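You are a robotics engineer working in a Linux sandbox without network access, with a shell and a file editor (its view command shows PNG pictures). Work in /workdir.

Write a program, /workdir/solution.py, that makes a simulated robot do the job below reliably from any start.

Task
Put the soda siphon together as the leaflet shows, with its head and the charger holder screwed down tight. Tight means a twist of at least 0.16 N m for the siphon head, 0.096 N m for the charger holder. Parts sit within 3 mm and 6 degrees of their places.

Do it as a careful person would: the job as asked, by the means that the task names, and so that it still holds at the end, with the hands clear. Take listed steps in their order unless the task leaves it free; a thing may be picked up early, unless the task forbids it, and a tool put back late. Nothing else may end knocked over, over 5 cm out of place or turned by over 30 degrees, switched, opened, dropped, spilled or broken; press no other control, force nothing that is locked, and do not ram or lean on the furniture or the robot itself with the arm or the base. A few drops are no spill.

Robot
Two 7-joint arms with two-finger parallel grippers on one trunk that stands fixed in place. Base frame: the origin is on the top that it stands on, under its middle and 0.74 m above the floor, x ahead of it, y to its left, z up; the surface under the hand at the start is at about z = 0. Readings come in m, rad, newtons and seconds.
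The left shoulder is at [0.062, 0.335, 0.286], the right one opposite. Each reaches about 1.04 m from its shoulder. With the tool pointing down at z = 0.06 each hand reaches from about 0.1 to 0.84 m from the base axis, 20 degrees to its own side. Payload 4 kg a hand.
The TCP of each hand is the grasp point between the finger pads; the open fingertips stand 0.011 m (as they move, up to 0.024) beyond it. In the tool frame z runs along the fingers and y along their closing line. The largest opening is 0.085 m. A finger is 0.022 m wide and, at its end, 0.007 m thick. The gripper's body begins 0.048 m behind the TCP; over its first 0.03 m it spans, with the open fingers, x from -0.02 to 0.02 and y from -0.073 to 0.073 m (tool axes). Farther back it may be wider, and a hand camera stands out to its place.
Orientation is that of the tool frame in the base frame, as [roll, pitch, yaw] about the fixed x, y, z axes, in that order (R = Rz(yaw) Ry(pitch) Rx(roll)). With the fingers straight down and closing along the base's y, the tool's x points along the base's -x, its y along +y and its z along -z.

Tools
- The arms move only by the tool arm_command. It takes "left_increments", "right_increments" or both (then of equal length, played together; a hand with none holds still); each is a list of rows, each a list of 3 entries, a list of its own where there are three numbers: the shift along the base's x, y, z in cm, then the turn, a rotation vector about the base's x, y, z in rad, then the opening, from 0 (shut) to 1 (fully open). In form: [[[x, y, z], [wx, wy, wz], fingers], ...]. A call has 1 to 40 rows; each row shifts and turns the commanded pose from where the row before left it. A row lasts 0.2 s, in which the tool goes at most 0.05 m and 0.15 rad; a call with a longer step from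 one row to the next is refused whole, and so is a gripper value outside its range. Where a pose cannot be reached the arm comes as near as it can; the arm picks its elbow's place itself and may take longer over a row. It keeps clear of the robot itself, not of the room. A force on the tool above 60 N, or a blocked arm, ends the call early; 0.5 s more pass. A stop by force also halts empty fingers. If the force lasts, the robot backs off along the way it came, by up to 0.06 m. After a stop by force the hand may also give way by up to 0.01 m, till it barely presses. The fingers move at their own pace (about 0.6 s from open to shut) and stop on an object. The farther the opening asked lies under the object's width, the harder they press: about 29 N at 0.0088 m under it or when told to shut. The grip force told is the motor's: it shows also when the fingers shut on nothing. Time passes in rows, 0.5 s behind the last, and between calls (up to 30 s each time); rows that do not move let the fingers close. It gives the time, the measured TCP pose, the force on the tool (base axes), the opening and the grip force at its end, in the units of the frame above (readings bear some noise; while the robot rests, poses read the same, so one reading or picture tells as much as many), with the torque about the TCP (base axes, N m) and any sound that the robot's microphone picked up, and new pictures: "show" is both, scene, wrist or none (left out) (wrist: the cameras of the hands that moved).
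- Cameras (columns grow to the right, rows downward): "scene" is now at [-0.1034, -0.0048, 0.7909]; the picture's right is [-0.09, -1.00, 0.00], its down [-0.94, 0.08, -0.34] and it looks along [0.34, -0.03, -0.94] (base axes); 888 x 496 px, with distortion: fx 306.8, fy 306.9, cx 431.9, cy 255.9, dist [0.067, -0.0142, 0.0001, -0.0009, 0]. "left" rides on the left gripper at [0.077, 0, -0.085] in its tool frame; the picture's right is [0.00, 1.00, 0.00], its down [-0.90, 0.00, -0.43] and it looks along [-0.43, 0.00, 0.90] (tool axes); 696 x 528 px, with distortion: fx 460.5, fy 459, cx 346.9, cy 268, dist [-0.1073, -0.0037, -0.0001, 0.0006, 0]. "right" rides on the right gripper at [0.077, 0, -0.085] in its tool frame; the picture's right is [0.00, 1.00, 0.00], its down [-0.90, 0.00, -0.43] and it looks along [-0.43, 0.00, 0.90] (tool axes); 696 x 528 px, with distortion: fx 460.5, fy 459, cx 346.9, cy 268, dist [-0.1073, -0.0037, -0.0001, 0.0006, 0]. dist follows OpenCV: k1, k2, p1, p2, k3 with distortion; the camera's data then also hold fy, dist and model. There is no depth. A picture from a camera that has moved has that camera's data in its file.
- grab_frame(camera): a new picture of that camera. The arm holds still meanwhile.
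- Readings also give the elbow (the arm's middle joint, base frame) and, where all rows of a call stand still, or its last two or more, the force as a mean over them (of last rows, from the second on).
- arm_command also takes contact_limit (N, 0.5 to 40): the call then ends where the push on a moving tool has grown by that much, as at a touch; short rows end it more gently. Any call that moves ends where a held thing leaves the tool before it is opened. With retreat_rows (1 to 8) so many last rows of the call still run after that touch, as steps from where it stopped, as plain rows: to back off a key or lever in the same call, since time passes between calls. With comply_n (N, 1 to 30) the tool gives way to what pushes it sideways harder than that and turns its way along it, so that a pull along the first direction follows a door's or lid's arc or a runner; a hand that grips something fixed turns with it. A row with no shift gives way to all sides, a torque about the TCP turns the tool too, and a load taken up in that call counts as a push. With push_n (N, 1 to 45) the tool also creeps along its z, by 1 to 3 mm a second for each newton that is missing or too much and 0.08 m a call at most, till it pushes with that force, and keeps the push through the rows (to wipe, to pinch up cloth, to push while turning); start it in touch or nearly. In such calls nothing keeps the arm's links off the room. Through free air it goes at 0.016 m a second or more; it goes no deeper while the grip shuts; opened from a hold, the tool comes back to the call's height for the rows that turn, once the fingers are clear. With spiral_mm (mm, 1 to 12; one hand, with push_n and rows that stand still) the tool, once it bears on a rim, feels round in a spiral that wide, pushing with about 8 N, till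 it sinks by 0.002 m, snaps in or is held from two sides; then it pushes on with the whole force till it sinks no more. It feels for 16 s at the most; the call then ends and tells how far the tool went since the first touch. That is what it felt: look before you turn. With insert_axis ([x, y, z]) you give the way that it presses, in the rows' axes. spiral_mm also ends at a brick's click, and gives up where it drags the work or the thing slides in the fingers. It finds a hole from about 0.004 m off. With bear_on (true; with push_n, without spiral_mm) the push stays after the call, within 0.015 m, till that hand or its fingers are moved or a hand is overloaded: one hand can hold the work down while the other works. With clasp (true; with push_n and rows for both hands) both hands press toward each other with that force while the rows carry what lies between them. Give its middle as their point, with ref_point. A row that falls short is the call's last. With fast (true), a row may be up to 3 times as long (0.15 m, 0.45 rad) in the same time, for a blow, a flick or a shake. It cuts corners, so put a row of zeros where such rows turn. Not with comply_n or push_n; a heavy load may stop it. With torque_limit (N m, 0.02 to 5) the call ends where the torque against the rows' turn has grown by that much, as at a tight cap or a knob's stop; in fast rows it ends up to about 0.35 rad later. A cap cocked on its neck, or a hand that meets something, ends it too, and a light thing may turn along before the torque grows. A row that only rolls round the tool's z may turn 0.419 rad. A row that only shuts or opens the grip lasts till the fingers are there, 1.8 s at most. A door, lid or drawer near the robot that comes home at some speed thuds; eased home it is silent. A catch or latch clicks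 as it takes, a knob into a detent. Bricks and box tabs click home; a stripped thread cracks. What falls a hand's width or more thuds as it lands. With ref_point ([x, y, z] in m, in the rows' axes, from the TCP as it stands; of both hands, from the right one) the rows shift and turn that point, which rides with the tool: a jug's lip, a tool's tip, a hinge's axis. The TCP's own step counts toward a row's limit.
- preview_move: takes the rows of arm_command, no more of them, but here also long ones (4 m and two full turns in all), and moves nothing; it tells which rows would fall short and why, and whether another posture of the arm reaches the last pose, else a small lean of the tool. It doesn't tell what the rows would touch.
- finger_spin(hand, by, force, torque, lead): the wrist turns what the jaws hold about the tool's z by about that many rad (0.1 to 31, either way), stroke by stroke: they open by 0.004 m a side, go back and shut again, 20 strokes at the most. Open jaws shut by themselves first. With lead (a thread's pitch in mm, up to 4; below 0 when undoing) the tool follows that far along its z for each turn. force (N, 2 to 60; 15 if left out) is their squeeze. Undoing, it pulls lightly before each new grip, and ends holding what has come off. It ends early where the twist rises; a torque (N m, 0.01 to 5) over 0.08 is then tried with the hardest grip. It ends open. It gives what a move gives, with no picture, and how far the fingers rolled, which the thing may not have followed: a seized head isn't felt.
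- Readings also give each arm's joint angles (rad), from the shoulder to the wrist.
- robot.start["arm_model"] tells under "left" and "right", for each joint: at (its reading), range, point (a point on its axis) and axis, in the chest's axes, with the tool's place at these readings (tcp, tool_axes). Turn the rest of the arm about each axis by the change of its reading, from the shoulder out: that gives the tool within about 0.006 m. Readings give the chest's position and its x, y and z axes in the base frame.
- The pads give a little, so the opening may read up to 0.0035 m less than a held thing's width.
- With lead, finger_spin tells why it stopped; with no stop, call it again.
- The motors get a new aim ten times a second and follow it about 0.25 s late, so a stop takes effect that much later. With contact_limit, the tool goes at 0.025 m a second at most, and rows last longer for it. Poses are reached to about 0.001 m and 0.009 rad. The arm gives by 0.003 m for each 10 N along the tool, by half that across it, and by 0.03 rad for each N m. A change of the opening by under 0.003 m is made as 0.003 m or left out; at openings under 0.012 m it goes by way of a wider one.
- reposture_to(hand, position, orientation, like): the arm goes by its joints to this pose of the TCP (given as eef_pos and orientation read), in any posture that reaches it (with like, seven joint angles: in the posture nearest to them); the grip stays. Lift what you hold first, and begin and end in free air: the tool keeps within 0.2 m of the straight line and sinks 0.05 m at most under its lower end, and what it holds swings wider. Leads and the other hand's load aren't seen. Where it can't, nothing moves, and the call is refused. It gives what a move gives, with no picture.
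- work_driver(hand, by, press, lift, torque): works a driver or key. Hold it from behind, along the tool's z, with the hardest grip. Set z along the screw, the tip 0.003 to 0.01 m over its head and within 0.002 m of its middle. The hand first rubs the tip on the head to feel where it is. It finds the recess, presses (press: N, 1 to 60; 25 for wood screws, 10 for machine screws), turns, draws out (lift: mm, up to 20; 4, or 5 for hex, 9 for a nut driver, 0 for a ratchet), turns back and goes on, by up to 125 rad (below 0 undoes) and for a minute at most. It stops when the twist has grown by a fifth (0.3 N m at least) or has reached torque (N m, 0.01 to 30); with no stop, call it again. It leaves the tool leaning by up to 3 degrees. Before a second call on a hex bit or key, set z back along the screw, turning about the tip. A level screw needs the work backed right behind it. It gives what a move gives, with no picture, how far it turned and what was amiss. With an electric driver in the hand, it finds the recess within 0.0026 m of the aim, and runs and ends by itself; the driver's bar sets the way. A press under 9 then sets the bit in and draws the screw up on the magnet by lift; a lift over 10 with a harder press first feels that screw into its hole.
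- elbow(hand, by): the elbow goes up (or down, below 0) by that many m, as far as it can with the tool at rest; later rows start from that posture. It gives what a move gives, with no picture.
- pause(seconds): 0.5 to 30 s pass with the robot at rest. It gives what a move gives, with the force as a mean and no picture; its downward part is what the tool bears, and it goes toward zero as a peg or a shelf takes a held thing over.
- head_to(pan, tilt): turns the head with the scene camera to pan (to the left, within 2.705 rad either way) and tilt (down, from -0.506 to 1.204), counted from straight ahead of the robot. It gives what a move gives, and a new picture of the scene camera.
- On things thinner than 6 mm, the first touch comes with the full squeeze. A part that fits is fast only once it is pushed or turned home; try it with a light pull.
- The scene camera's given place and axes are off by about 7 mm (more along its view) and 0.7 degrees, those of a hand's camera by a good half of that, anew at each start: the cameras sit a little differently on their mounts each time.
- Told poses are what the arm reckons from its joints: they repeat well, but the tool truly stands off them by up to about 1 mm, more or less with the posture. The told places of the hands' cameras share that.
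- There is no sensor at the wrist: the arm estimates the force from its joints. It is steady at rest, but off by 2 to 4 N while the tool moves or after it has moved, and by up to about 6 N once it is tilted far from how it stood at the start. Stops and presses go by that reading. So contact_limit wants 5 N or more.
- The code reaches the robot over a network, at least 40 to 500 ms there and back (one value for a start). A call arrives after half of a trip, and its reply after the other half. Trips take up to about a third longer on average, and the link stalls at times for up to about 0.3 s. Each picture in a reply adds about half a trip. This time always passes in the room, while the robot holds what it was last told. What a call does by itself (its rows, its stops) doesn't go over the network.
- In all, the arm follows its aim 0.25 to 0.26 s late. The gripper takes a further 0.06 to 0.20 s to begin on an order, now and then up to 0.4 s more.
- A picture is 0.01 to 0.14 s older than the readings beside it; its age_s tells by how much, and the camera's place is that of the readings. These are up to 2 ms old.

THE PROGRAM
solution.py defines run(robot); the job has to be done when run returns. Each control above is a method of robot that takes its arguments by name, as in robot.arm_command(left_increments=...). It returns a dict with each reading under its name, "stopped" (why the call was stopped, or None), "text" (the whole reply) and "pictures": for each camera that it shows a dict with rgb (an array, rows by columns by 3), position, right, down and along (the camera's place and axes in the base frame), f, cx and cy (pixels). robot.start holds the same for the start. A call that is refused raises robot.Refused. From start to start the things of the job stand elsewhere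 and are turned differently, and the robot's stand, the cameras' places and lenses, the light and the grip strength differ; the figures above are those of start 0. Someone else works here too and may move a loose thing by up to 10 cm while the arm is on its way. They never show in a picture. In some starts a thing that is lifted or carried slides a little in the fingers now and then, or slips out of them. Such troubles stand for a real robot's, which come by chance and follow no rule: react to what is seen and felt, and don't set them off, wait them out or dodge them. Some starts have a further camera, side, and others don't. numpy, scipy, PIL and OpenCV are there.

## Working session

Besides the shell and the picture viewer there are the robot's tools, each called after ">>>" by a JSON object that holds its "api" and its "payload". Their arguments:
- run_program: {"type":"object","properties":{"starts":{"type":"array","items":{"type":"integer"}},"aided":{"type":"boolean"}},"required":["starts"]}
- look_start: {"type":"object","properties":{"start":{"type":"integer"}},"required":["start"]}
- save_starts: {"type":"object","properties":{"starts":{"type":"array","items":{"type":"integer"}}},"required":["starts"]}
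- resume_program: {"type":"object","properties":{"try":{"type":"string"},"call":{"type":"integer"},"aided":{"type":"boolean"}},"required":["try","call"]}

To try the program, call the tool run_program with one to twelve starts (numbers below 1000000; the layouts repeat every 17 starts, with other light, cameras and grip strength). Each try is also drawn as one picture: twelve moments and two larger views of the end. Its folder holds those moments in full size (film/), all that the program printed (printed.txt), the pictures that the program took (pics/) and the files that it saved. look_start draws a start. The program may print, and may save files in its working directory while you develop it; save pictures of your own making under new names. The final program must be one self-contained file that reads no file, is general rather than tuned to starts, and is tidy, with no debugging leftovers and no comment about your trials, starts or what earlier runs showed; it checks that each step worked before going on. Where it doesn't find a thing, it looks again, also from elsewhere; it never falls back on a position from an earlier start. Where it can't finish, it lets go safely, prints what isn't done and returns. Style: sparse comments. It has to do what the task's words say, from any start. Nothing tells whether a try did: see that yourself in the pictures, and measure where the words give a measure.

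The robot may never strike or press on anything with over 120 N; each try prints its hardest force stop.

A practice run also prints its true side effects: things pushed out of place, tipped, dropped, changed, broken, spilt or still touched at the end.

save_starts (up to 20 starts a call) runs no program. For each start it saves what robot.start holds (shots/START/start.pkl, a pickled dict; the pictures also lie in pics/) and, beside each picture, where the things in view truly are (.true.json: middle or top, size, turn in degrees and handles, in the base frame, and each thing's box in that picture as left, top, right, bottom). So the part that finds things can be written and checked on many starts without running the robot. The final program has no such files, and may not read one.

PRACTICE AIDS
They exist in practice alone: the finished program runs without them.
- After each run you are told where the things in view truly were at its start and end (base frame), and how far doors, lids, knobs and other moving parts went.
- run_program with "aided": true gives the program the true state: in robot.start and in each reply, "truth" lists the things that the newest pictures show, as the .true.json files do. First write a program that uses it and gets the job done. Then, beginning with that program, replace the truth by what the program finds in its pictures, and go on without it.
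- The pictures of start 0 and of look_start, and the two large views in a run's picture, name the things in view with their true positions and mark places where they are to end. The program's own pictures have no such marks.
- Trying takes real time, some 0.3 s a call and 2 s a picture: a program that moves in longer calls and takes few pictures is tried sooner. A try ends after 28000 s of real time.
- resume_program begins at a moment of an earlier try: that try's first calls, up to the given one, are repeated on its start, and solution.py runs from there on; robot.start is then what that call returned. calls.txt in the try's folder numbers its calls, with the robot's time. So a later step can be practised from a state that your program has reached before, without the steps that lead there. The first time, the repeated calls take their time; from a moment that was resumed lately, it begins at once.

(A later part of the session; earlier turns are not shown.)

```bash
cd /workdir; cat src/10_* src/20_* src/30_*
```

```text
"""Puts the soda siphon together as its leaflet shows."""
import copy
import heapq
from collections import Counter, namedtuple
from contextlib import suppress

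import cv2
import numpy as np
from scipy.optimize import linprog
from scipy.spatial.distance import cdist
from scipy.spatial.transform import Rotation

EAST, NORTH, UP = np.eye(3)
HANDS = ('left', 'right')
OTHER = {'left': 'right', 'right': 'left'}


def unit(v):
    v = np.asarray(v, float)
    return v / np.maximum(np.linalg.norm(v, axis=-1, keepdims=True), 1e-12)


def turn(vector):
    return Rotation.from_rotvec(vector).as_matrix()


def rotvec(matrix):
    return Rotation.from_matrix(matrix).as_rotvec()


def heading(angle):
    return np.array([np.cos(angle), np.sin(angle), 0.0])


def angle_between(a, b):
    return float(np.arccos(np.clip(unit(a) @ unit(b), -1, 1)))


def swing(a, b):
    """The shortest rotation that takes direction a to direction b."""
    normal = np.cross(unit(a), unit(b))
    if np.linalg.norm(normal) < 1e-9:
        normal = frame_about(a)[:, 0]
    return turn(unit(normal) * angle_between(a, b))


def frame_about(z, x=None):
    z = unit(z)
    if x is None:
        x = np.eye(3)[np.argmin(np.abs(z))]
    x = unit(x - z * (z @ x))
    return np.column_stack([x, np.cross(z, x), z])


class Pose:
    def __init__(self, p, R):
        self.p = np.array(p, float)
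        self.R = np.array(R, float)

    def __matmul__(self, other):
        return Pose(self.p + self.R @ other.p, self.R @ other.R)

    @property
    def axis(self):
        return self.R[:, 2]

    def inv(self):
        return Pose(-self.R.T @ self.p, self.R.T)

    def map(self, points):
        return np.asarray(points, float) @ self.R.T + self.p

    def unmap(self, points):
        return (np.asarray(points, float) - self.p) @ self.R

    def shifted(self, by):
        return Pose(self.p + by, self.R)

    def along(self, by):
        return Pose(self.p + by * self.axis, self.R)

    def rolled(self, by):
        return Pose(self.p, self.R @ turn(by * UP))

    def turned(self, R, about):
        return Pose(about + R @ (self.p - about), R @ self.R)

    def toward(self, other, share):
        return Pose(self.p + share * (other.p - self.p), turn(share * rotvec(other.R @ self.R.T)) @ self.R)

    def spun_like(self, other):
        """Turned about its own axis to agree with another pose."""
        return Pose(self.p, swing(other.axis, self.axis) @ other.R)


# ---------------------------------------------------------------- arm kinematics

def skew(a):
    return np.array([[0, -a[2], a[1]], [a[2], 0, -a[0]], [-a[1], a[0], 0]])


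def about_axis(axis, angles):
    k = skew(axis)
    return np.eye(3) + np.sin(angles)[:, None, None] * k + (1 - np.cos(angles))[:, None, None] * (k @ k)


class Arm:
    """Kinematics of one arm, for many postures at once."""
    SWIVELS = np.radians(np.arange(-80, 81, 20))

    def __init__(self, start, hand):
        model = start['arm_model'][hand]
        chest = Pose(start['chest position'], np.array(start['chest axes']).T)
        self.limit = np.array(model['range'])
        self.zero = np.array(model['at'])
        self.point = chest.map(model['point'])
        self.axis = unit(np.array(model['axis']) @ chest.R.T)
        self.tool = Pose(chest.map(model['tcp']), Rotation.from_euler('xyz', start[hand + '_orientation']).as_matrix())
        points, axes, p, R = self.forward(np.zeros((1, 7)))
        self.zero, self.point, self.axis, self.tool = np.zeros(7), points[0], axes[0], Pose(p[0], R[0])
        self.upper, self.lower, self.reach = np.diff(np.r_[self.point[[1, 3, 5], 2], self.tool.p[2]])

    def forward(self, q):
        n = len(q)
        R, t = np.tile(np.eye(3), (n, 1, 1)), np.zeros((n, 3))
        points, axes = np.empty((n, 7, 3)), np.empty((n, 7, 3))
        for j in range(7):
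            points[:, j] = R @ self.point[j] + t
            axes[:, j] = R @ self.axis[j]
            R = R @ about_axis(self.axis[j], q[:, j] - self.zero[j])
            t = points[:, j] - R @ self.point[j]
        return points, axes, R @ self.tool.p + t, R @ self.tool.R

    def pose(self, q):
        _, _, p, R = self.forward(np.array([q]))
        return Pose(p[0], R[0])

    def settle(self, q, goal, steps=3):
        """Least joint motion from postures q to the goal; also tells which of them got there."""
        for step in range(steps + 1):
            points, axes, p, R = self.forward(q)
            miss = np.hstack([goal.p - p, 0.3 * rotvec(goal.R @ R.transpose(0, 2, 1))])
            if step == steps:
                return q, np.linalg.norm(miss, axis=1) < 0.002
            J = np.concatenate([np.cross(axes, p[:, None] - points), 0.3 * axes], axis=2)
            gram = J.transpose(0, 2, 1) @ J + 2e-5 * np.eye(6)
            q = q + np.clip((J @ np.linalg.solve(gram, miss[..., None]))[..., 0], -0.4, 0.4)

    def slack(self, q):
        return np.minimum(q - self.limit[:, 0], self.limit[:, 1] - q).min(axis=-1)

    def postures(self, goal, slack=0.1):
        """Postures with the elbow up that reach the goal."""
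        shoulder = self.point[1]
        span = goal.p - self.reach * goal.axis - shoulder
        length = np.linalg.norm(span)
        foot = (length ** 2 + self.upper ** 2 - self.lower ** 2) / (2 * length)
        if abs(foot) > 0.995 * self.upper:
            return np.empty((0, 7))
        frame = frame_about(span, UP + [1e-3, 0, 0])
        out = np.cos(self.SWIVELS)[:, None] * frame[:, 0] + np.sin(self.SWIVELS)[:, None] * frame[:, 1]
        elbow = np.tile(foot * frame[:, 2] + np.sqrt(self.upper ** 2 - foot ** 2) * out, (4, 1))
        n = len(elbow)
        bends = (np.repeat([1, 1, -1, -1], n // 4), np.ones(n), np.repeat([1, -1, 1, -1], n // 4))
        q, R = np.zeros((n, 7)), np.tile(np.eye(3), (n, 1, 1))
        for j, link, bend in zip((0, 2, 4), (elbow, span - elbow, np.tile(goal.axis, (n, 1))), bends):
            local = np.einsum('nij,ni->nj', R, unit(link))
            lean = np.cross(self.axis[j + 1], UP)
            side = np.cross(self.axis[j], lean)
            q[:, j] = np.arctan2(bend * (local @ side), bend * (local @ lean))
            q[:, j + 1] = bend * np.arccos(np.clip(local[:, 2], -1, 1))
            R = R @ about_axis(self.axis[j], q[:, j]) @ about_axis(self.axis[j + 1], q[:, j + 1])
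        q[:, 6] = rotvec(R.transpose(0, 2, 1) @ goal.R @ self.tool.R.T) @ self.axis[6]
        q, reached = self.settle(q, goal)
        q = (q + np.pi) % (2 * np.pi) - np.pi
        return q[reached & (self.slack(q) > slack)]


# ---------------------------------------------------------------- shapes

ORIGIN = Pose(np.zeros(3), np.eye(3))


def box_distance(over):
    return np.linalg.norm(np.maximum(over, 0), axis=-1) + np.minimum(over.max(axis=-1), 0)


class Lathe:
    """A body of revolution. The profile runs up its outside in rows of radius, height (mm) and colour."""

    def __init__(self, profile, rims=True):
        self.rims = rims
        self.corner = np.array([row[:2] for row in profile], float) / 1000
        self.colour = [row[2] for row in profile]
        self.step = np.roll(self.corner, -1, axis=0) - self.corner
        self.normal = unit(self.step[:, ::-1] * [1, -1])
        self.solid = (self.corner[:, 0] > 0) | (self.step[:, 0] != 0)
        self.outer = np.flatnonzero(self.step[:, 1] > 0)
        self.middle = np.array([0, 0, (self.corner[:, 1].min() + self.corner[:, 1].max()) / 2])
        self.bound = np.linalg.norm(self.corner - self.middle[1:], axis=1).max()

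    def distance(self, points):
        r, z = np.hypot(points[:, 0], points[:, 1])[:, None], points[:, 2:]
        low, step = self.corner[self.outer], self.step[self.outer]
        radius = np.maximum(low[:, 0], low[:, 0] + step[:, 0])
        over = np.stack([r - radius, np.abs(z - low[:, 1] - step[:, 1] / 2) - step[:, 1] / 2], axis=-1)
        return box_distance(over).min(axis=1)

    def hides(self, eye, points):
        ray = eye - points
        corner, step = self.corner[self.solid], self.step[self.solid]
        rise = np.where(np.abs(step[:, 1]) < 2e-5, 2e-5, step[:, 1])
        slope = step[:, 0] / rise
        r0 = corner[:, 0] + slope * (points[:, 2:] - corner[:, 1])
        r1 = slope * ray[:, 2:]
        a = (ray[:, :2] ** 2).sum(axis=1)[:, None] - r1 ** 2
        b = (points[:, :2] * ray[:, :2]).sum(axis=1)[:, None] - r0 * r1
        root = b ** 2 - a * ((points[:, :2] ** 2).sum(axis=1)[:, None] - r0 ** 2)
        t = (-b + np.sqrt(np.abs(root)) * np.array([-1, 1])[:, None, None]) / np.where(a == 0, 1e-15, a)
        share = (points[:, 2:] + t * ray[:, 2:] - corner[:, 1]) / rise
        beyond = 0.0012 / np.linalg.norm(ray, axis=1)[:, None]
        return ((root > 0) & (t > beyond) & (t < 1) & (share >= 0) & (share <= 1)).any(axis=(0, 2))

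    def outline(self, eye, spacing):
        points, tangents = [np.empty((0, 3))], [np.empty((0, 3))]
        far, bearing = np.hypot(eye[0], eye[1]) + 1e-9, np.arctan2(eye[1], eye[0])
        for i, (r, z) in enumerate(self.corner):
            before, after = self.normal[i - 1], self.normal[i]
            if r > 0 and self.rims:
                angle = np.linspace(0, 2 * np.pi, max(8, int(2 * np.pi * r / spacing)), endpoint=False)
                view = np.stack([far * np.cos(angle - bearing) - r, np.full(len(angle), eye[2] - z)], axis=1)
                seen = np.stack([view @ before > 0, view @ after > 0])
                sharp = before @ after < 0.75 or self.colour[i] != self.colour[i - 1]
                angle = angle[seen.any(axis=0) if sharp else seen[0] != seen[1]]
                points.append(np.stack([r * np.cos(angle), r * np.sin(angle), np.full(len(angle), z)], axis=1))
                tangents.append(np.stack([-np.sin(angle), np.cos(angle), 0 * angle], axis=1))
            cosine = (r - after[1] * (eye[2] - z) / after[0]) / far if after[0] > 0.05 else 2
            if abs(cosine) < 1:
                n = max(1, round(np.linalg.norm(self.step[i]) / spacing))
                for angle in bearing + np.arccos(cosine) * np.array([-1, 1]):
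                    plane = np.array([heading(angle), UP])
                    points.append((self.corner[i] + np.outer((np.arange(n) + 0.5) / n, self.step[i])) @ plane)
                    tangents.append(np.tile(unit(self.step[i] @ plane), (n, 1)))
        return np.vstack(points), np.vstack(tangents)

    def surface(self, spacing):
        points, normals, colours = [], [], []
        for i in np.flatnonzero(self.solid):
            n = max(1, round(np.linalg.norm(self.step[i]) / spacing))
            for r, z in self.corner[i] + np.outer((np.arange(n) + 0.5) / n, self.step[i]):
                for angle in np.linspace(0, 2 * np.pi, max(4, int(2 * np.pi * r / spacing)), endpoint=False):
                    points.append(r * heading(angle) + z * UP)
                    normals.append(self.normal[i, 0] * heading(angle) + self.normal[i, 1] * UP)
                    colours.append(self.colour[i])
        return np.array(points), np.array(normals), np.array(colours)


class Squashed:
    """A lathe pressed narrower along its y."""

    def __init__(self, lathe, share):
        self.lathe, self.scale, self.middle, self.bound = lathe, np.array([1, share, 1]), lathe.middle, lathe.bound

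    def hides(self, eye, points):
        return self.lathe.hides(eye / self.scale, points / self.scale)

    def outline(self, eye, spacing):
        points, tangents = self.lathe.outline(eye / self.scale, spacing)
        return points * self.scale, unit(tangents * self.scale)


class Block:
    def __init__(self, low, high):
        low, high = np.array(low, float), np.array(high, float)
        self.middle, self.half = (low + high) / 2, np.abs(high - low) / 2
        self.bound = np.linalg.norm(self.half)

    def distance(self, points):
        return box_distance(np.abs(points - self.middle) - self.half)

    def hides(self, eye, points):
        ray = eye - points + 1e-12
        t = (self.middle - points + self.half * np.array([-1, 1])[:, None, None]) / ray
        enter, leave = t.min(axis=0).max(axis=1), t.max(axis=0).min(axis=1)
        return (enter < leave) & (leave < 1) & (leave * np.linalg.norm(ray, axis=1) > 0.0012)


class Balls:
    def __init__(self, balls):
        self.centres, self.radii = balls[:, :3], balls[:, 3]
        self.middle = self.centres.mean(axis=0)
        self.bound = (np.linalg.norm(self.centres - self.middle, axis=1) + self.radii).max()

    def distance(self, points):
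        return (cdist(points, self.centres) - self.radii).min(axis=1)


class Shape:
    """Lathes and blocks, each with its pose."""

    def __init__(self, *pieces):
        self.pieces = [piece if isinstance(piece, tuple) else (piece, ORIGIN) for piece in pieces]

    def at(self, pose):
        return Shape(*[(piece, pose @ place) for piece, place in self.pieces])

    def __add__(self, other):
        return Shape(*self.pieces, *other.pieces)

    def distance(self, points, limit=0.15):
        flat = points.reshape(-1, 3)
        best = np.full(len(flat), limit)
        for piece, place in self.pieces:
            near = ((flat - place.map(piece.middle)) ** 2).sum(axis=1) < (piece.bound + limit) ** 2
            if near.any():
                best[near] = np.minimum(best[near], piece.distance(place.unmap(flat[near])))
        return best.reshape(points.shape[:-1])

    def hides(self, eye, points):
        hidden = np.zeros(len(points), bool)
        ray = unit(points - eye)
        for piece, place in self.pieces:
            to = place.map(piece.middle) - eye
            near = ~hidden & (to @ to - (ray @ to) ** 2 < piece.bound ** 2)
            if near.any():
                hidden[near] = piece.hides(place.unmap(eye), place.unmap(points[near]))
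        return hidden

    def outline(self, eye, spacing):
        """Points on the edges and silhouettes that can be seen from the eye, and their directions."""
        found = [(piece.outline(place.unmap(eye), spacing), place) for piece, place in self.pieces]
        points = np.vstack([place.map(p) for (p, _), place in found])
        tangents = np.vstack([t @ place.R.T for (_, t), place in found])
        seen = ~self.hides(eye, points) & (np.abs((unit(points - eye) * tangents).sum(axis=1)) < 0.95)
        return points[seen], tangents[seen]

    def surface(self, spacing):
        found = [(piece.surface(spacing), place) for piece, place in self.pieces]
        return (np.vstack([place.map(s[0]) for s, place in found]), np.vstack([s[1] @ place.R.T for s, place in found]),
                np.concatenate([s[2] for s, _ in found]))


def rod(a, b, radius, colour='dark'):
    """A cylinder between two points; all in mm."""
    a, b = np.array(a, float), np.array(b, float)
    length = np.linalg.norm(b - a)
    profile = [(0, 0, colour), (radius, 0, colour), (radius, length, colour), (0, length, colour)]
    return Lathe(profile, rims=False), Pose(a / 1000, frame_about(b - a))


def bent_rod(radius, colour, *corners):
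    return [rod((a[0], 0, a[1]), (b[0], 0, b[1]), radius, colour) for a, b in zip(corners, corners[1:])]


def painted(colour, *corners):
    return [(r, z, colour) for r, z in corners]


class Kind:
    """A kind of part: its telling colour, its shape, and the band (from, to, in mm) by which it is held."""

    def __init__(self, name, colour, band, profile, extras=()):
        self.name, self.colour, self.band = name, colour, np.array(band) / 1000
        self.body = Lathe(profile)
        self.shape = Shape(self.body, *extras)
        self.radius, self.height = self.body.corner.max(axis=0)
        self.skin = self.shape.surface(0.004)
        self.hull = self.shape.surface(0.009)[0]
        rims = [r * heading(a) + z * UP for r, z in self.body.corner for a in np.arange(24) * np.pi / 12]
        self.hull = np.vstack([self.hull[self.shape.distance(self.hull) > -0.002], rims])
        self.ring = self.height < self.radius
        tips = np.radians(np.arange(80, 100, 0.5))
        tip = min(tips, key=lambda a: ((self.body.corner - self.body.middle[1:]) @ [np.sin(a), -np.cos(a)]).max())
        self.lying = [turn([tip, 0, 0]) @ turn(roll * UP) for roll in ((-0.36, np.pi + 0.36) if extras else (0,))]
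        self.rests = [turn(a * UP) for a in (np.radians(np.arange(0, 360, 20)) if extras else (0,))]
        self.rests += [turn(a * UP) @ R for a in np.radians(np.arange(0, 360, 12)) for R in self.lying if not self.ring or a < np.pi]
        if self.radius < self.height < 0.063:
            self.rests.append(turn([np.pi, 0, 0]))

    def width_at(self, height):
        outside = self.body.corner[self.body.outer]
        return 2 * outside[outside[:, 1] < height][-1, 0]


BOTTLE = Kind('bottle', 'red', (142, 162),
              painted('dark', (0, 0), (38, 0), (38, 4.7)) + painted('red', (30, 12), (29.9, 122), (27, 130))
              + painted('steel', (19.35, 130), (19.35, 162), (15, 162), (15, 10), (0, 10)))
COLLAR = Kind('collar', 'brass', (0, 11), painted('brass', (20.2, 0), (27, 0), (27, 11), (20.2, 11)))
SLEEVE = Kind('sleeve', 'white', (42, 50),
              painted('white', (5.85, 0), (12.3, 0), (14.4, 3.9), (14.4, 42), (18.6, 42), (18.6, 50), (5.85, 50)))
TUBE = Kind('tube', 'blue', (154, 164), painted('blue', (0, 0), (4, 0), (5.1, 3), (5.1, 154), (9, 154), (9, 162), (7.9, 164), (0, 164)))
SEAL = Kind('seal', 'orange', (0, 10), painted('orange', (9.85, 0), (18.1, 0), (18.1, 10), (9.85, 10)))
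HEAD = Kind('head', 'brass', (54, 78),
            painted('steel', (20.7, 0), (26.1, 0), (26.1, 45.5), (20.9, 50.4))
            + painted('brass', (13.4, 50.4), (13.4, 78), (9.5, 78), (9.5, 52), (0, 52)) + painted('steel', (0, 42), (20.7, 42)),
            bent_rod(4.6, 'steel', (24, 41.3), (42.5, 41.3), (49.5, 37.6), (59.3, 16))
            + bent_rod(3.9, 'dark', (-23, 43.3), (-37, 43.3), (-42.2, 39.4), (-54.2, 8.6)))
CHARGER = Kind('charger', 'brass', (40, 58),
               painted('brass', (0, 0), (4.35, 0), (4.35, 8.4), (8.85, 19.7), (8.85, 56.5), (8, 60.1), (4.6, 64), (0, 65)))
HOLDER = Kind('holder', 'dark', (33, 57), painted('dark', (14.4, 0), (17.6, 0), (17.6, 57.1), (12.8, 62), (0, 62), (0, 58), (14.4, 58)))
KINDS = (BOTTLE, COLLAR, SLEEVE, TUBE, SEAL, HEAD, CHARGER, HOLDER)
# The room that the spout and the lever need as the head turns on the bottle.
SWEEP = Shape(Lathe(painted('dark', (0, 150), (59, 150), (65, 158), (65, 205), (0, 205))))

SPAN = 0.085
MOUNT = Pose([0.07685, 0, -0.08455], np.array([[0, 1, 0], [-0.9025, 0, -0.4307], [-0.4307, 0, 0.9025]]).T)


def fingertip(opening):
    """How far the fingertips stand beyond the TCP."""
    return np.sqrt(0.0571 ** 2 - (opening / 2 - 0.0059) ** 2) - 0.0329


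def hand_balls(opening):
    """The hand as balls (x, y, z, radius) in the tool frame."""
    y, tip = opening / 2, fingertip(opening)
    finger = [(x, y + out, tip - back, 0) for x in (-0.011, 0, 0.011) for out in (0, 0.007) for back in (0, 0.01, 0.022)]
    finger += [(0, y + 0.008, tip - 0.025, 0.008), (0, y + 0.012, tip - 0.044, 0.012), (0, 0.036 + y / 2, -0.048, 0.016),
               (0, 0.054, -0.072, 0.02), (0, 0.022, -0.066, 0.021), (0.066, 0.028, -0.163, 0.025)]
    body = [(0, 0, -0.068, 0.021), (0, 0, -0.105, 0.04), (0, 0, -0.14, 0.042), (0, 0, -0.18, 0.043),
            (0.083, 0, -0.098, 0.023), (0.055, 0, -0.112, 0.014), (0.066, 0, -0.163, 0.025), (-0.043, 0, -0.1, 0.024)]
    finger = np.array(finger)
    return np.vstack([finger, finger * [1, -1, 1, 1], body])


HAND_BULK = hand_balls(SPAN)[hand_balls(SPAN)[:, 3] > 0.015]
TABLE = Block((-2, -2, -0.2), (2, 2, 0))
POST = Shape(rod((0, 0, 0), (0, 0, 55), 53), rod((0, 0, 100), (-175, 0, 790), 20),
             Block((-0.09, -0.034, 0.085), (0.08, 0.03, 0.104)), Block((-0.04, -0.035, 0), (0.04, 0.035, 0.09)),
             Block((-0.19, -0.05, 0.75), (-0.08, 0.05, 0.85)))
BOARD = Block((-0.16, -0.4, -0.05), (0.16, 0.4, 0.009))
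BOARD_TOP = 0.009
# The two wooden stands, the walls with the window sill, and the corner where the leaflet is, in the work board's frame.
STANDS = Shape(rod((-20, 260, 0), (-20, 260, 69), 11), rod((-20, -260, 0), (-20, -260, 40), 14.5))
WALLS = Shape(Block((0.36, -2, 0), (1, 2, 2)), Block((-2, 0.595, 0), (2, 1, 2)), Block((0.3, -2, 0.25), (1, 2, 2)))
CORNER = Shape(Block((0.165, -0.63, 0), (0.4, -0.04, 0.275)))
# The leaflet leans back from the middle of its lower edge.
LEAN = Pose([0, 0, 0.005], turn(0.504 * NORTH))
LEAFLET = Shape((Block((-0.002, -0.212, -0.005), (0.2, 0.212, 0.3)), LEAN))
LEAFLET_CORNERS = LEAN.map([(0, 0.21, 0), (0, 0.21, 0.297), (0, -0.21, 0.297), (0, -0.21, 0)])
```

```bash
cd /workdir; cat src/40_*
```

```text
# ---------------------------------------------------------------- motion

Plan = namedtuple('Plan', 'cost hand way grasp posture', defaults=(None, None))


class Setback(Exception):
    """A step did not work; it can be tried again after a new look."""


class Blocked(Setback):
    """An arm has no way to its goal."""


class Lost(Setback):
    """A search of the whole table has not found a part."""


def link_balls(points):
    """Balls along the links of many postures: upper arm first, then forearm and wrist."""
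    runs = [(1, 3, 8, 0.055), (3, 5, 6, 0.05), (5, 6, 3, 0.048)]
    centres = [points[:, a] + (points[:, b] - points[:, a]) * i / n for a, b, n, _ in runs for i in range(n)]
    radii = np.concatenate([np.full(n, r) for _, _, n, r in runs])
    radii[[0, 8, 14]] = 0.07, 0.068, 0.058
    return np.stack(centres, axis=1), radii


class Body:
    """Moves the two arms clear of the things in the room."""
    PARK = np.array([0, 0.1, 0, 1.1, 0, 1.9])

    def __init__(self, robot):
        self.robot = robot
        self.reading = dict(robot.start)
        self.arm = {hand: Arm(robot.start, hand) for hand in HANDS}
        self.aim = {hand: self.pose(hand) for hand in HANDS}
        self.asked = {hand: SPAN for hand in HANDS}
        self.load = {hand: np.empty((0, 3)) for hand in HANDS}
        bases = [rod(np.r_[arm.point[0, :2], 0] * 1000, np.r_[arm.point[0, :2], 0.25] * 1000, 50) for arm in self.arm.values()]
        self.frame = POST + Shape(*bases)
        self.random = np.random.default_rng(0)

    def pose(self, hand):
        return Pose(self.reading[hand + '_eef_pos'], Rotation.from_euler('xyz', self.reading[hand + '_orientation']).as_matrix())

    def joints(self, hand):
        return np.array(self.reading[hand + '_joint angles'])

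    def opening(self, hand):
        return self.reading[hand + '_opening']

    def force(self, hand):
        return np.array(self.reading[hand + '_contact_force'])

    def call(self, name, **arguments):
        reply = getattr(self.robot, name)(**arguments)
        self.reading.update(reply)
        return reply

    def balls(self, hand, opening=None):
        load = self.load[hand]
        return np.vstack([hand_balls(self.opening(hand) if opening is None else opening), np.c_[load, np.zeros(len(load))]])

    def parked(self, hand):
        return np.r_[self.PARK, self.joints(hand)[6]]

    def standing(self, hand, q):
        """The balls that an arm fills in a posture."""
        centres, radii = link_balls(self.arm[hand].forward(q[None])[0])
        balls = hand_balls(self.opening(hand))
        return np.vstack([np.c_[centres[0], radii], np.c_[self.arm[hand].pose(q).map(balls[:, :3]), balls[:, 3]]])

    def taken(self, hand, q, poses):
        """The room that an arm takes up on its way from a posture through some poses."""
        postures = [q]
        for pose in poses:
            postures.append(self.arm[hand].settle(postures[-1][None], pose, steps=6)[0][0])
        return Shape(Balls(np.vstack([self.standing(hand, q) for q in postures])))

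    def screen(self, hand):
        """An arm as a shape that blocks the view."""
        points = 1000 * np.vstack([self.arm[hand].forward(self.joints(hand)[None])[0][0, [1, 3, 5]], self.pose(hand).along(-0.05).p])
        return Shape(*[rod(a, b, radius) for a, b, radius in zip(points, points[1:], (50, 46, 40))])

    def gaps(self, hand, postures, room, balls=None, other=None):
        """For each posture the arm's least clearance. The hand is kept from the room only if its balls are given."""
        points, _, p, R = self.arm[hand].forward(postures)
        centres, radii = link_balls(points)
        upper, upper_radii = centres[:, :7], radii[:7]
        exposed = slice(3, len(radii) if balls is None else None)
        balls = HAND_BULK if balls is None else balls
        centres = np.concatenate([centres, balls[:, :3] @ R.transpose(0, 2, 1) + p[:, None]], axis=1)
        radii = np.r_[radii, balls[:, 3]]
        gap = (room.distance(centres[:, exposed]) - radii[exposed]).min(axis=1)
        ends, end_radii = centres[:, 14:, None], radii[14:, None]
        gap = np.minimum(gap, (np.linalg.norm(ends - upper[:, None], axis=-1) - end_radii - upper_radii).min(axis=(1, 2)))
        other = self.standing(OTHER[hand], self.joints(OTHER[hand]) if other is None else other)
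        other = other[other[:, 3] > 0]
        apart = np.linalg.norm(centres[:, :, None] - other[:, :3], axis=-1) - radii[:, None] - other[:, 3]
        return np.minimum(gap, apart.min(axis=(1, 2)))

    def strain(self, hand, postures):
        """How awkward each posture is, counting the way there."""
        arm = self.arm[hand]
        points = arm.forward(postures)[0]
        way = np.abs(postures - self.joints(hand))
        tight = np.maximum(0.45 - arm.slack(postures), 0)
        crossing = np.maximum(-0.05 - points[:, 5, 1] * np.sign(arm.point[0, 1]), 0)
        return (0.1 * way.sum(axis=1) + 0.25 * way[:, :3].max(axis=1) + 4 * (0.7 - points[:, 3, 2]) + 8 * tight ** 2
                + 0.5 * (postures[:, 5] < 0) + 5 * crossing)

    def follow(self, hand, poses, room, start=None, other=None, margin=0.012):
        """The easiest posture at the first pose from which the arm can go through them all, and its strain."""
        arm = self.arm[hand]
        first = arm.postures(poses[0]) if start is None else start[None]
        q, cost = first, np.zeros(len(first))
        for pose in poses:
            if not len(q):
                return None, np.inf
            q, reached = arm.settle(q, pose)
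            gap = self.gaps(hand, q, room, other=other)
            keep = reached & (arm.slack(q) > 0.07) & (gap > margin)
            cost = np.maximum(cost, self.strain(hand, q) + 20 * np.maximum(0.05 - gap, 0))
            first, q, cost = first[keep], q[keep], cost[keep]
        return (first[cost.argmin()], cost.min()) if len(q) else (None, np.inf)

    def choose(self, plans, room, alone=True):
        """The best plan that its arm can follow, with its first posture; alone means with the other arm parked."""
        waiting, best = [(plan.cost, i, False) for i, plan in enumerate(plans)], None
        heapq.heapify(waiting)
        while waiting and (best is None or waiting[0][0] < best.cost - 0.1):
            _, i, reachable = heapq.heappop(waiting)
            cost, hand, way, _, _ = plans[i]
            if reachable:
                q, strain = self.follow(hand, way, room, other=self.parked(OTHER[hand]) if alone else None)
                if cost + strain < (best.cost if best else np.inf):
                    best = plans[i]._replace(cost=cost + strain, posture=q)
            elif len(postures := self.arm[hand].postures(way[-1])):
                heapq.heappush(waiting, (cost + self.strain(hand, postures).min(), i, True))
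        return best

    def line(self, hand, goal, opening=None, step=0.035, arc=0.12, **options):
        """Moves the tool straight to the goal. Returns why it stopped early, if it did."""
        if opening is not None:
            self.asked[hand] = float(np.clip(opening, 0, SPAN))
        shift, spin = goal.p - self.aim[hand].p, rotvec(goal.R @ self.aim[hand].R.T)
        n = int(np.clip(np.ceil(max(np.linalg.norm(shift) / step, np.linalg.norm(spin) / arc)), 1, 40))
        rows = [[list(100 * shift / n), list(spin / n), self.asked[hand] / SPAN]] * n
        stopped = self.call('arm_command', **{hand + '_increments': rows}, **options)['stopped']
        short = np.linalg.norm(self.pose(hand).p - goal.p) > 0.008 and np.linalg.norm(self.force(hand)) < 10
        self.aim[hand] = self.pose(hand) if stopped or short else goal
        return stopped or ('fell short' if short else None)

    def grip(self, hand, opening):
        self.line(hand, self.aim[hand], opening)
        return self.opening(hand)

    def passable(self, hand, a, b, room, balls, margin):
        n = int(np.abs(b - a).max() / 0.05) + 2
        way = a + np.linspace(0, 1, n)[:, None] * (b - a)
        gap = self.gaps(hand, way, room, balls)
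        p = self.arm[hand].forward(way)[2]
        away = np.minimum(np.linalg.norm(p - p[0], axis=1) * 0.2 + gap[0], np.linalg.norm(p - p[-1], axis=1) * 0.2 + gap[-1])
        return bool((gap > np.minimum(margin, away - 0.003)).all())

    def route(self, hand, goal, room):
        """Postures to pass on the way to the goal, by the shortest clear way through a few raised ones."""
        arm, start, balls = self.arm[hand], self.joints(hand), self.balls(hand)
        if self.passable(hand, start, goal, room, balls, 0.03):
            return [goal]
        nodes = [start, goal]
        for q in (start, goal, (start + goal) / 2):
            pose = arm.pose(q)
            for shift in (0.08 * UP, 0.2 * UP, -0.07 * pose.axis, [0.1, 0, 0.1], [0.15, -0.5 * pose.p[1], 0.4 - pose.p[2]]):
                raised, reached = arm.settle(q[None], pose.shifted(shift), steps=6)
                if reached[0] and arm.slack(raised[0]) > 0.05:
                    nodes.append(raised[0])
            nodes += [np.r_[self.PARK, q[6]], np.r_[self.PARK[:4], q[4:]], np.r_[q[0], 0.1, q[2], 1.1, q[4:]]]
        for margin, extra in ((0.03, 0), (0.02, 30), (0.012, 60), (0.008, 120)):
            around = np.array(nodes)[self.random.integers(len(nodes), size=extra)]
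            nodes = np.vstack([nodes, around + self.random.normal(size=(extra, 7)) * [0.35, 0.25, 0.35, 0.25, 0.5, 0.4, 0.5]])
            nodes = np.vstack([nodes[:2], nodes[2:][(self.gaps(hand, nodes[2:], room, balls) > 0.02) & (arm.slack(nodes[2:]) > 0.05)]])
            length = np.abs(nodes[:, None] - nodes).max(axis=2) + 0.3
            ways, done = [(0.0, [0])], set()
            while ways:
                ways.sort(key=lambda way: way[0] + length[way[1][-1], 1] * (way[1][-1] != 1))
                cost, way = ways.pop(0)
                if way[-1] in done or (len(way) > 1 and not self.passable(hand, nodes[way[-2]], nodes[way[-1]], room, balls, margin)):
                    continue
                if way[-1] == 1:
                    return list(nodes[way[1:]])
                done.add(way[-1])
                ways += [(cost + length[way[-1], i], way + [i]) for i in range(len(nodes)) if i not in done]
        raise Blocked(f'no clear way for the {hand} arm')

    def swing_to(self, hand, q, depth=0):
        """Goes by the joints, in stages that keep the tool near a straight line."""
        arm, start = self.arm[hand], self.joints(hand)
        share = np.linspace(0, 1, 9)[:, None]
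        p = arm.forward(start + share * (q - start))[2]
        bent = np.linalg.norm(p - p[0] - share * (p[-1] - p[0]), axis=1).max() > 0.15
        if not bent and p[:, 2].min() > min(p[0, 2], p[-1, 2]) - 0.035:
            goal = arm.pose(q)
            try:
                reply = self.call('reposture_to', hand=hand, position=list(goal.p), like=list(q),
                                  orientation=list(Rotation.from_matrix(goal.R).as_euler('xyz')))
                self.aim[hand] = self.pose(hand) if reply['stopped'] else goal
                if reply['stopped']:
                    raise Setback(reply['stopped'])
                return
            except self.robot.Refused:
                pass
        if depth == 3:
            raise Blocked(f'the {hand} arm finds no way')
        self.swing_to(hand, (start + q) / 2, depth + 1)
        self.swing_to(hand, q, depth + 1)

    def travel(self, hand, q, room):
        if np.abs(q - self.joints(hand)).max() > 0.01:
            for via in self.route(hand, q, room):
                self.swing_to(hand, via)
```

```bash
cd /workdir; cat src/60_*
```

```text
# ---------------------------------------------------------------- finding things

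# Hue from and to, saturation from and to, brightness from and to.
COLOURS = {
    'red': (-25, 12, 0.32, 2, 0.1, 2), 'orange': (10, 29, 0.34, 2, 0.15, 2), 'brass': (30, 80, 0.33, 2, 0.12, 2),
    'blue': (200, 245, 0.28, 2, 0.15, 2), 'green': (72, 195, 0.06, 0.4, 0.1, 2), 'white': (-99, 399, -1, 0.15, 0.5, 2),
    'steel': (-99, 399, -1, 0.22, 0.15, 2), 'dark': (-99, 399, -1, 0.25, -1, 0.55),
}
BOARD_TINT = np.array([0.86, 1.0, 0.88])
SEARCH_ORDER = (BOTTLE, HEAD, TUBE, SEAL, CHARGER, COLLAR, SLEEVE, HOLDER)


def colour_map(shot, colour):
    if colour not in shot.cache:
        hsv = cv2.cvtColor(shot.rgb * shot.gains / 255, cv2.COLOR_RGB2HSV)
        hsv[..., 0] = (hsv[..., 0] + 60) % 360 - 60
        low, high = np.reshape(COLOURS[colour], (3, 2)).T
        if colour in ('orange', 'blue'):
            pale = np.maximum(hsv[..., 2:] - 0.8, 0)
            low, high = low - pale * [40, 0.3, 0], high + pale * [40, 0, 0]
        inside = np.clip(np.minimum(hsv - low, high - hsv) / [8, 0.1, 0.2] + 0.5, 0, 1).prod(axis=2)
        glare = shot.rgb[..., 1] > 238
        if colour in ('white', 'steel', 'dark'):
            inside *= 1 - 0.8 * colour_map(shot, 'green') * ~glare
        if colour == 'brass':
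            inside = np.maximum(inside, 0.5 * glare)
        shot.cache[colour] = inside.astype(np.float32)
    return shot.cache[colour]


def colour_match(shot, kind, pose, others=Shape()):
    points, normals, colours = kind.skin
    points = pose.map(points)
    seen = (unit(shot.eye.p - points) * (normals @ pose.R.T)).sum(axis=1) > 0.3
    seen[seen] = shot.shows(points[seen], others + kind.shape.at(pose))
    shares = [sample(colour_map(shot, colour), shot.project(points[seen & (colours == colour)])).mean()
              for colour in set(colours) if (seen & (colours == colour)).sum() > max(5, 0.08 * seen.sum())]
    return float(np.mean(shares)) if shares else 0.0


def standing_out(shot):
    """How much each pixel differs from the surface around it."""
    if 'out' not in shot.cache:
        small = cv2.resize(shot.rgb, None, fx=0.25, fy=0.25, interpolation=cv2.INTER_AREA).astype(np.uint8)
        ground = cv2.resize(cv2.medianBlur(small, 31), tuple(shot.size)).astype(np.float32)
        shot.cache['out'] = np.tanh(np.abs(np.log((shot.rgb + 20) / (ground + 20))).max(axis=2) / 0.3)
    return shot.cache['out']


def find_board(shot):
    """The work board's pose from a picture that shows most of it. It is greener than the rest of the room."""
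    grid = lattice(EAST, NORTH, 0.9, 0.004) + BOARD_TOP * UP
    side = round(np.sqrt(len(grid)))
    rgb, seen = sample(shot.rgb, shot.project(grid).reshape(side, side, 2)) + 10, shot.shows(grid).reshape(side, side)
    green = np.log(rgb[..., 1] / rgb[..., 0])
    vote = ((green > np.median(green[seen]) + 0.07) - 0.35) * seen
    score = cv2.blur(vote, tuple(np.round(2 * BOARD.half[[1, 0]] / 0.004).astype(int)))
    return Pose(grid[score.argmax()] * [1, 1, 0], np.eye(3)) if score.max() > 0.15 else None


class Bench:
    """What is known of the work place: the loose parts, those on the bottle (in its frame), and where lost ones were."""

    def __init__(self, board, frame):
        self.board, self.frame, self.leaflet = board, frame, CORNER
        self.loose, self.mounted, self.lost, self.lead = {}, {}, {}, {}

    def pose(self, kind):
        return self.loose[BOTTLE] @ self.mounted[kind] if kind in self.mounted else self.loose[kind]

    def remove(self, kind):
        pose = self.pose(kind)
        (self.mounted if kind in self.mounted else self.loose).pop(kind)
        return pose

    def shape(self, kind):
        return sum((part.shape.at(pose) for part, pose in self.mounted.items() if kind is BOTTLE), kind.shape)

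    def floor(self):
        return Shape(TABLE, (BOARD, self.board))

    def surrounds(self):
        return self.frame + (WALLS + self.leaflet).at(self.board)

    def fixtures(self):
        return self.surrounds() + STANDS.at(self.board)

    def things(self, *without):
        kinds = [*self.loose, *(self.mounted if BOTTLE in self.loose and BOTTLE not in without else ())]
        return sum((kind.shape.at(self.pose(kind)) for kind in kinds if kind not in without), Shape())

    def clutter(self, *without):
        return self.fixtures() + self.things(*without)

    def obstacles(self, *without):
        """The clutter, and all the space in which a lost bottle may be standing."""
        if BOTTLE not in self.lost:
            return self.clutter(*without)
        height = max([BOTTLE.height] + [pose.p[2] + kind.height for kind, pose in self.mounted.items()])
        foot = self.lost[BOTTLE] * [1000, 1000, 0]
        return self.clutter(*without) + Shape(rod(foot, foot + 1000 * (height + BOARD_TOP) * UP, 130))

    def room(self):
        return self.floor() + self.obstacles()

    def off_board(self, points):
        return box_distance(np.abs(self.board.unmap(points)[..., :2]) - BOARD.half[:2])

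    def level(self, points):
        return BOARD_TOP * (self.off_board(points) < 0)

    def on_edge(self, kind, pose):
        off = self.off_board(pose.map(kind.hull))
        return off.min() < 0.003 and off.max() > -0.003

    def fit_rim(self, corners, pose, shots, reaches):
        """Slides and turns a four-cornered thing on the table till its rim lies on edges."""
        rim = Shape(Wire(np.stack([corners, np.roll(corners, 1, axis=0)], axis=1)))
        return fit(rim, pose, np.zeros(3), shots, lambda p: np.r_[p.p[2], p.axis[:2]] / 1e-5, self.frame, reaches, 0.001)

    def fit_board(self, shots, reaches):
        x, y = BOARD.half[:2]
        found = self.fit_rim(np.array([(x, y, 0), (-x, y, 0), (-x, -y, 0), (x, -y, 0)]) + BOARD_TOP * UP, self.board, shots, reaches)
        if found.support > 0.15:
            self.board = found.pose

    def find_leaflet(self, shot):
        """Finds the leaflet by its pale left margin. Till then, the whole corner where it stands is kept clear of."""
        margin, others = np.linspace(*LEAFLET_CORNERS[:2], 40), self.frame + self.things()

        def paleness(pose):
            inner, outer = (sample(shot.rgb, shot.project(pose.map(margin + y * NORTH)))[:, 2] + 10 for y in (-0.005, 0.007))
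            seen = shot.shows(pose.map(margin), others)
            return np.clip(np.log(inner / outer) / 0.08, -1, 1)[seen].sum() / max(seen.sum(), 25)
        rough = max((self.board @ ORIGIN.shifted([0.18, y, 0]) for y in np.arange(-0.45, -0.22, 0.003)), key=paleness)
        found = self.fit_rim(LEAFLET_CORNERS, rough, [shot], (12, 8, 5, 3, 2, 1.2))
        if found.support > 0.5 and paleness(found.pose) > 0.7:
            self.leaflet = LEAFLET.at(self.board.inv() @ found.pose)

    def white_balance(self, shots):
        points = self.board.map(lattice(0.14 * EAST, 0.38 * NORTH, 1, 0.05) + BOARD_TOP * UP)
        seen = [(shot, points[shot.shows(points, self.frame)]) for shot in shots]
        rgb = np.vstack([BOARD_TINT] + [sample(shot.rgb, shot.project(part)) for shot, part in seen if len(part)])
        return np.clip(BOARD_TINT / np.median(rgb / np.maximum(rgb[:, 1:2], 1), axis=0), 0.8, 1.25).astype(np.float32)

    def settled(self, kind, pose):
        """The pose that a part sinks to where it lies across the board's edge."""
        for _ in range(3):
            middle, points = pose.map(kind.body.middle), pose.map(kind.hull)
            arm = points - middle
            best = linprog([1, 0, 0], np.c_[-np.ones(len(arm)), -arm[:, 1], arm[:, 0]], points[:, 2] - self.level(points),
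                           bounds=[(None, None), (-0.15, 0.15), (-0.15, 0.15)]).x
            pose = nudged(pose, middle, np.r_[0, 0, best, 0])
        return pose

    def resting(self, kind, pose):
        """A prior for the fit: the part touches the table or the board and is inclined as it is now."""
        floor, rise, edge = self.floor(), pose.axis[2], self.on_edge(kind, pose)
        if pose.map(kind.hull)[:, 2].min() > 0.03:
            return near(pose, kind.body.middle, 0.003, 0.1)

        def prior(p):
            points = p.map(kind.hull)
            touch = floor.distance(points[points[:, 2] < 0.03 + points[:, 2].min()], 1.0).min() / 0.0008
            if abs(rise) < 0.7:
                return np.r_[touch, (p.axis[2] - rise) / (0.25 if edge else 0.05)]
            return np.r_[touch, p.axis[:2] / (0.25 if edge else 0.03 if kind is TUBE else 0.006)]
        return prior

    def refit(self, kind, pose, shots, reaches=(6, 4, 3, 2, 1.2, 1.2)):
        others = self.clutter(kind)
        found = fit(self.shape(kind), pose, kind.body.middle, shots, self.resting(kind, pose), others, reaches, 0.0006)
        found.colour = max(colour_match(shot, kind, found.pose, others) for shot in shots)
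        sunk, back = -self.floor().distance(found.pose.map(kind.hull)).min(), unit(shots[0].eye.p - found.pose.p)
        found.pose = found.pose.shifted(np.clip(sunk, 0, 0.004) * back / max(back[2], 0.5))
        return found

    def lookalikes(self, kind, pose):
        """A rough pose, and the ways of lying that look like it."""
        middle, starts = pose.map(kind.body.middle), [pose]
        if kind in (HOLDER, SLEEVE, CHARGER) and abs(pose.axis[2]) < 0.7:
            starts.append(self.settled(kind, pose.turned(turn(np.pi * UP), middle)))
        if kind is HEAD:
            starts += [pose.turned(turn(roll * pose.axis), middle) for roll in (-0.35, 0.35, np.pi - 0.7, np.pi, np.pi + 0.7)]
        if self.on_edge(kind, pose):
            starts += [self.settled(kind, start) for start in starts[:2]]
        if kind.ring:
            starts += [Pose(middle - kind.body.middle, np.eye(3)).turned(turn(0.3 * heading(a)), middle) for a in np.arange(4) * np.pi / 2]
        return starts

    def resolve(self, kind, poses, shots, lead=0.0):
        """Fits a loose part from rough poses. `lead` is how much better they have fitted so far than the part end for end."""
        fits = [self.refit(kind, start, shots) for pose in poses for start in self.lookalikes(kind, pose)]
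        axes = np.array([found.pose.axis for found in fits])
        askew = np.minimum(np.abs(axes[:, 2] - kind.lying[0][2, 2]), 0.15) * (not self.on_edge(kind, poses[0]))
        merits = [found.merit for found in fits] + lead * (axes @ poses[0].axis > 0) - askew
        best = fits[merits.argmax()]
        rivals = merits[axes @ best.pose.axis < 0]
        best.lead = min(merits.max() - rivals.max(), 0.12) if len(rivals) else 0.0
        return best

    def track(self, kind, shot, earlier=()):
        """Follows a loose part from its last known pose. Returns how far it has moved, or None if it isn't there."""
        pose = self.loose[kind]
        middle = pose.map(kind.body.middle)
        slides = lattice(EAST, NORTH, 0.008, max(2 * shot.pixel_size(middle), 0.0005))
        slid = slide_search([shot], self.shape(kind), pose, kind.body.middle, slides, self.clutter(kind))[1]
        found = self.resolve(kind, [pose, slid], [shot], self.lead[kind])
        if not self.credible(kind, found, 0.3, faint=True):
            return None
        self.lead[kind] = found.lead
        moved = np.linalg.norm(found.pose.map(kind.body.middle) - middle)
        if earlier and moved < 0.005:
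            both = self.refit(kind, found.pose, [shot, *earlier], (3, 2, 1.2, 1.2))
            found = both if both.support > found.support - 0.08 else found
        self.loose[kind] = found.pose
        return moved

    def locate(self, shots, cover=Shape()):
        """Fits the bottle with all that is on it to close pictures, and shifts the second to agree with the first."""
        before, shape, others, top = self.loose[BOTTLE], self.shape(BOTTLE), self.clutter(BOTTLE) + cover, BOTTLE.height * UP
        expected = before.map(top) * [1, 1, 0] + top + self.level(before.p) * UP

        def standing(pose):
            return np.r_[(pose.map(top) - expected) / [0.004, 0.004, 0.0005], pose.axis[:2] / 0.004]
        slid = slide_search(shots[:1], shape, before, top, lattice(EAST, NORTH, 0.007, 0.0005), others, blur=1.2)[1]
        found = max((fit(shape, start, top, shots[:1], standing, others) for start in (before, slid)), key=lambda found: found.support)
        if len(shots) > 1:
            start = found.pose if found.support > 0.3 else before
            register(shots[1], shape.at(start), start.map(top), others)
            found = fit(shape, start, top, shots, standing, others, (3, 2, 1.2, 1.2), np.array([1e-6, 0.002]))
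            shots[1].centre = shots[1].centre + (found.slip[1] if found.seen else 0)
        if found.support > 0.3:
            self.loose[BOTTLE] = found.pose
        return found.support > 0.3

    def inspect(self, kind, shots, starts=None, play=0.001, tilt=0.02, cover=Shape()):
        """Fits a part that is on the bottle, from the likeliest of some poses in the bottle's frame."""
        others, top = self.clutter(kind) + cover, kind.height * UP
        starts = [self.loose[BOTTLE] @ start for start in starts or [self.mounted[kind]]]
        if len(starts) > 5:
            starts.sort(key=lambda start: -slide_search(shots, kind.shape, start, top, np.zeros((1, 3)), others, 4, 2.5)[0])
        fits = [fit(kind.shape, start, top, shots, near(start, top, [play, play, 0.003], [tilt, tilt, 0.2]), others, play=1e-5)
                for start in starts[:5]]
        return max(fits, key=lambda found: found.support)

    def find_spout(self, shot):
        """Notes which way the head on the bottle is turned, from the edges of its spout and lever."""
        pose = self.pose(HEAD)
        prongs, others = Shape(*HEAD.shape.pieces[1:]), self.clutter(HEAD) + Shape(HEAD.body).at(pose)

        def score(spin):
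            _, uv, normals, _ = shot.outline(prongs.at(pose.rolled(spin)), pose.p, others, 3)
            return len(uv) * edge_match(shot, uv[None], normals, 1.2)[0] if len(uv) > 3 else 0.0
        self.mounted[HEAD] = self.mounted[HEAD].rolled(max(np.arange(72) * np.pi / 36, key=score))

    def presence(self, kind, found, shots):
        """How sure it is that a part on the bottle is there: its edges and colour show, and the edges behind it don't."""
        part, behind, showing = kind.shape.at(found.pose), self.things(kind), [np.zeros(1)]
        for shot in shots:
            points, uv, normals, _ = shot.outline(behind, found.pose.map(kind.height * UP), pixels=3)
            hidden = part.hides(shot.eye.p, points)
            if hidden.any():
                offset, strength = shot.edges(uv[hidden], normals[hidden], 1.5)
                showing.append(strength * np.exp(-0.35 * offset ** 2))
        colour = max(colour_match(shot, kind, found.pose, behind) for shot in shots)
        return found.support + 0.3 * colour - np.concatenate(showing).mean()

    def seeds(self, shot, kind):
        """Pixels where the part's colour stands out over the open table."""
        width, height = shot.size
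        uv = np.dstack(np.meshgrid(np.arange(4, width, 8), np.arange(4, height, 8))).astype(float)
        points = shot.on_level(uv.reshape(-1, 2), 0.1 if kind in (BOTTLE, TUBE) else 0.02)
        free = (points[:, 0] > -0.15) & (np.abs(points[:, 1]) < 0.85) & shot.shows(points, self.clutter(kind), border=0)
        mask = cv2.resize(free.reshape(uv.shape[:2]).astype(np.float32), (width, height))
        pixels = np.clip(0.6 * kind.radius * shot.focal[0] / shot.eye.p[2], 2, 30)
        heat = cv2.GaussianBlur(colour_map(shot, kind.colour) * standing_out(shot) * mask, (0, 0), pixels)
        found = []
        while len(found) < 5 and heat.max() > 0.05:
            found.append(np.unravel_index(heat.argmax(), heat.shape)[::-1])
            cv2.circle(heat, tuple(map(int, found[-1])), int(3.5 * pixels), 0, -1)
        return np.array(found, float)

    def guesses(self, shot, kind, seed):
        """Resting poses near a seed, each slid over the table to where its outline fits best."""
        others = self.clutter(kind)
        marked = kind.skin[0][kind.skin[2] == kind.colour].mean(axis=0)
        leaning = [turn(0.17 * heading(a)) for a in np.arange(4) * np.pi / 2 if kind is BOTTLE]
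        for R in kind.rests + leaning:
            pose = Pose([0, 0, -(kind.hull @ R.T)[:, 2].min()], R)
            spot = shot.on_level(seed, pose.map(marked)[2] + BOARD_TOP / 2)[0]
            pose = pose.shifted((spot - pose.map(marked)) * [1, 1, 0])
            middle = pose.map(kind.body.middle)
            slides = lattice(EAST, NORTH, 0.016 + 0.45 * kind.body.bound, max(2.5 * shot.pixel_size(middle), 0.001))
            slides[:, 2] = self.level(middle + slides) - self.level(middle)
            yield slide_search([shot], self.shape(kind), pose.shifted(self.level(middle) * UP), kind.body.middle, slides, others)

    def candidates(self, kind, shot):
        for seed in self.seeds(shot, kind):
            ranked = sorted(self.guesses(shot, kind, seed), key=lambda guess: -guess[0])
            tried = [self.refit(kind, pose, [shot]) for score, pose in ranked[:4] if score > 0.1]
            best = max(tried, key=lambda found: found.merit, default=None)
            if best and best.support > 0.3 and best.colour > (0.1 if best.support > 0.55 else 0.3):
                yield best.pose

    def credible(self, kind, found, seen, faint):
        room = self.surrounds() + self.things(kind) + (Shape() if kind in (TUBE, CHARGER) else STANDS.at(self.board))
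        clear = room.distance(found.pose.map(kind.hull)).min() > -0.005
        alike = found.support > 0.48 and found.colour > (0.15 if found.support > 0.64 else 0.4)
        shadowed = faint and kind.colour == 'dark' and found.support > 0.3 and found.colour > 0.8
        return clear and (alike or shadowed) and found.seen > seen * (0.7 if kind is TUBE else 1)

    def spot(self, kinds, shots, seen=0.7, faint=False):
        """Searches pictures for parts, and notes those that all the pictures bear out."""
        for kind in sorted(kinds, key=SEARCH_ORDER.index):
            best, tried = None, []
            for pose in (pose for shot in shots for pose in self.candidates(kind, shot)):
                if any(np.linalg.norm(pose.p - place) < 0.002 for place in tried):
                    continue
                tried.append(pose.p)
                found = self.resolve(kind, [pose], shots)
                if self.credible(kind, found, seen, faint) and (best is None or found.merit > best.merit):
                    best = found
                    if best.merit > 0.88:
                        break
            if best:
                self.loose[kind], self.lead[kind] = best.pose, best.lead
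                self.lost.pop(kind, None)
```

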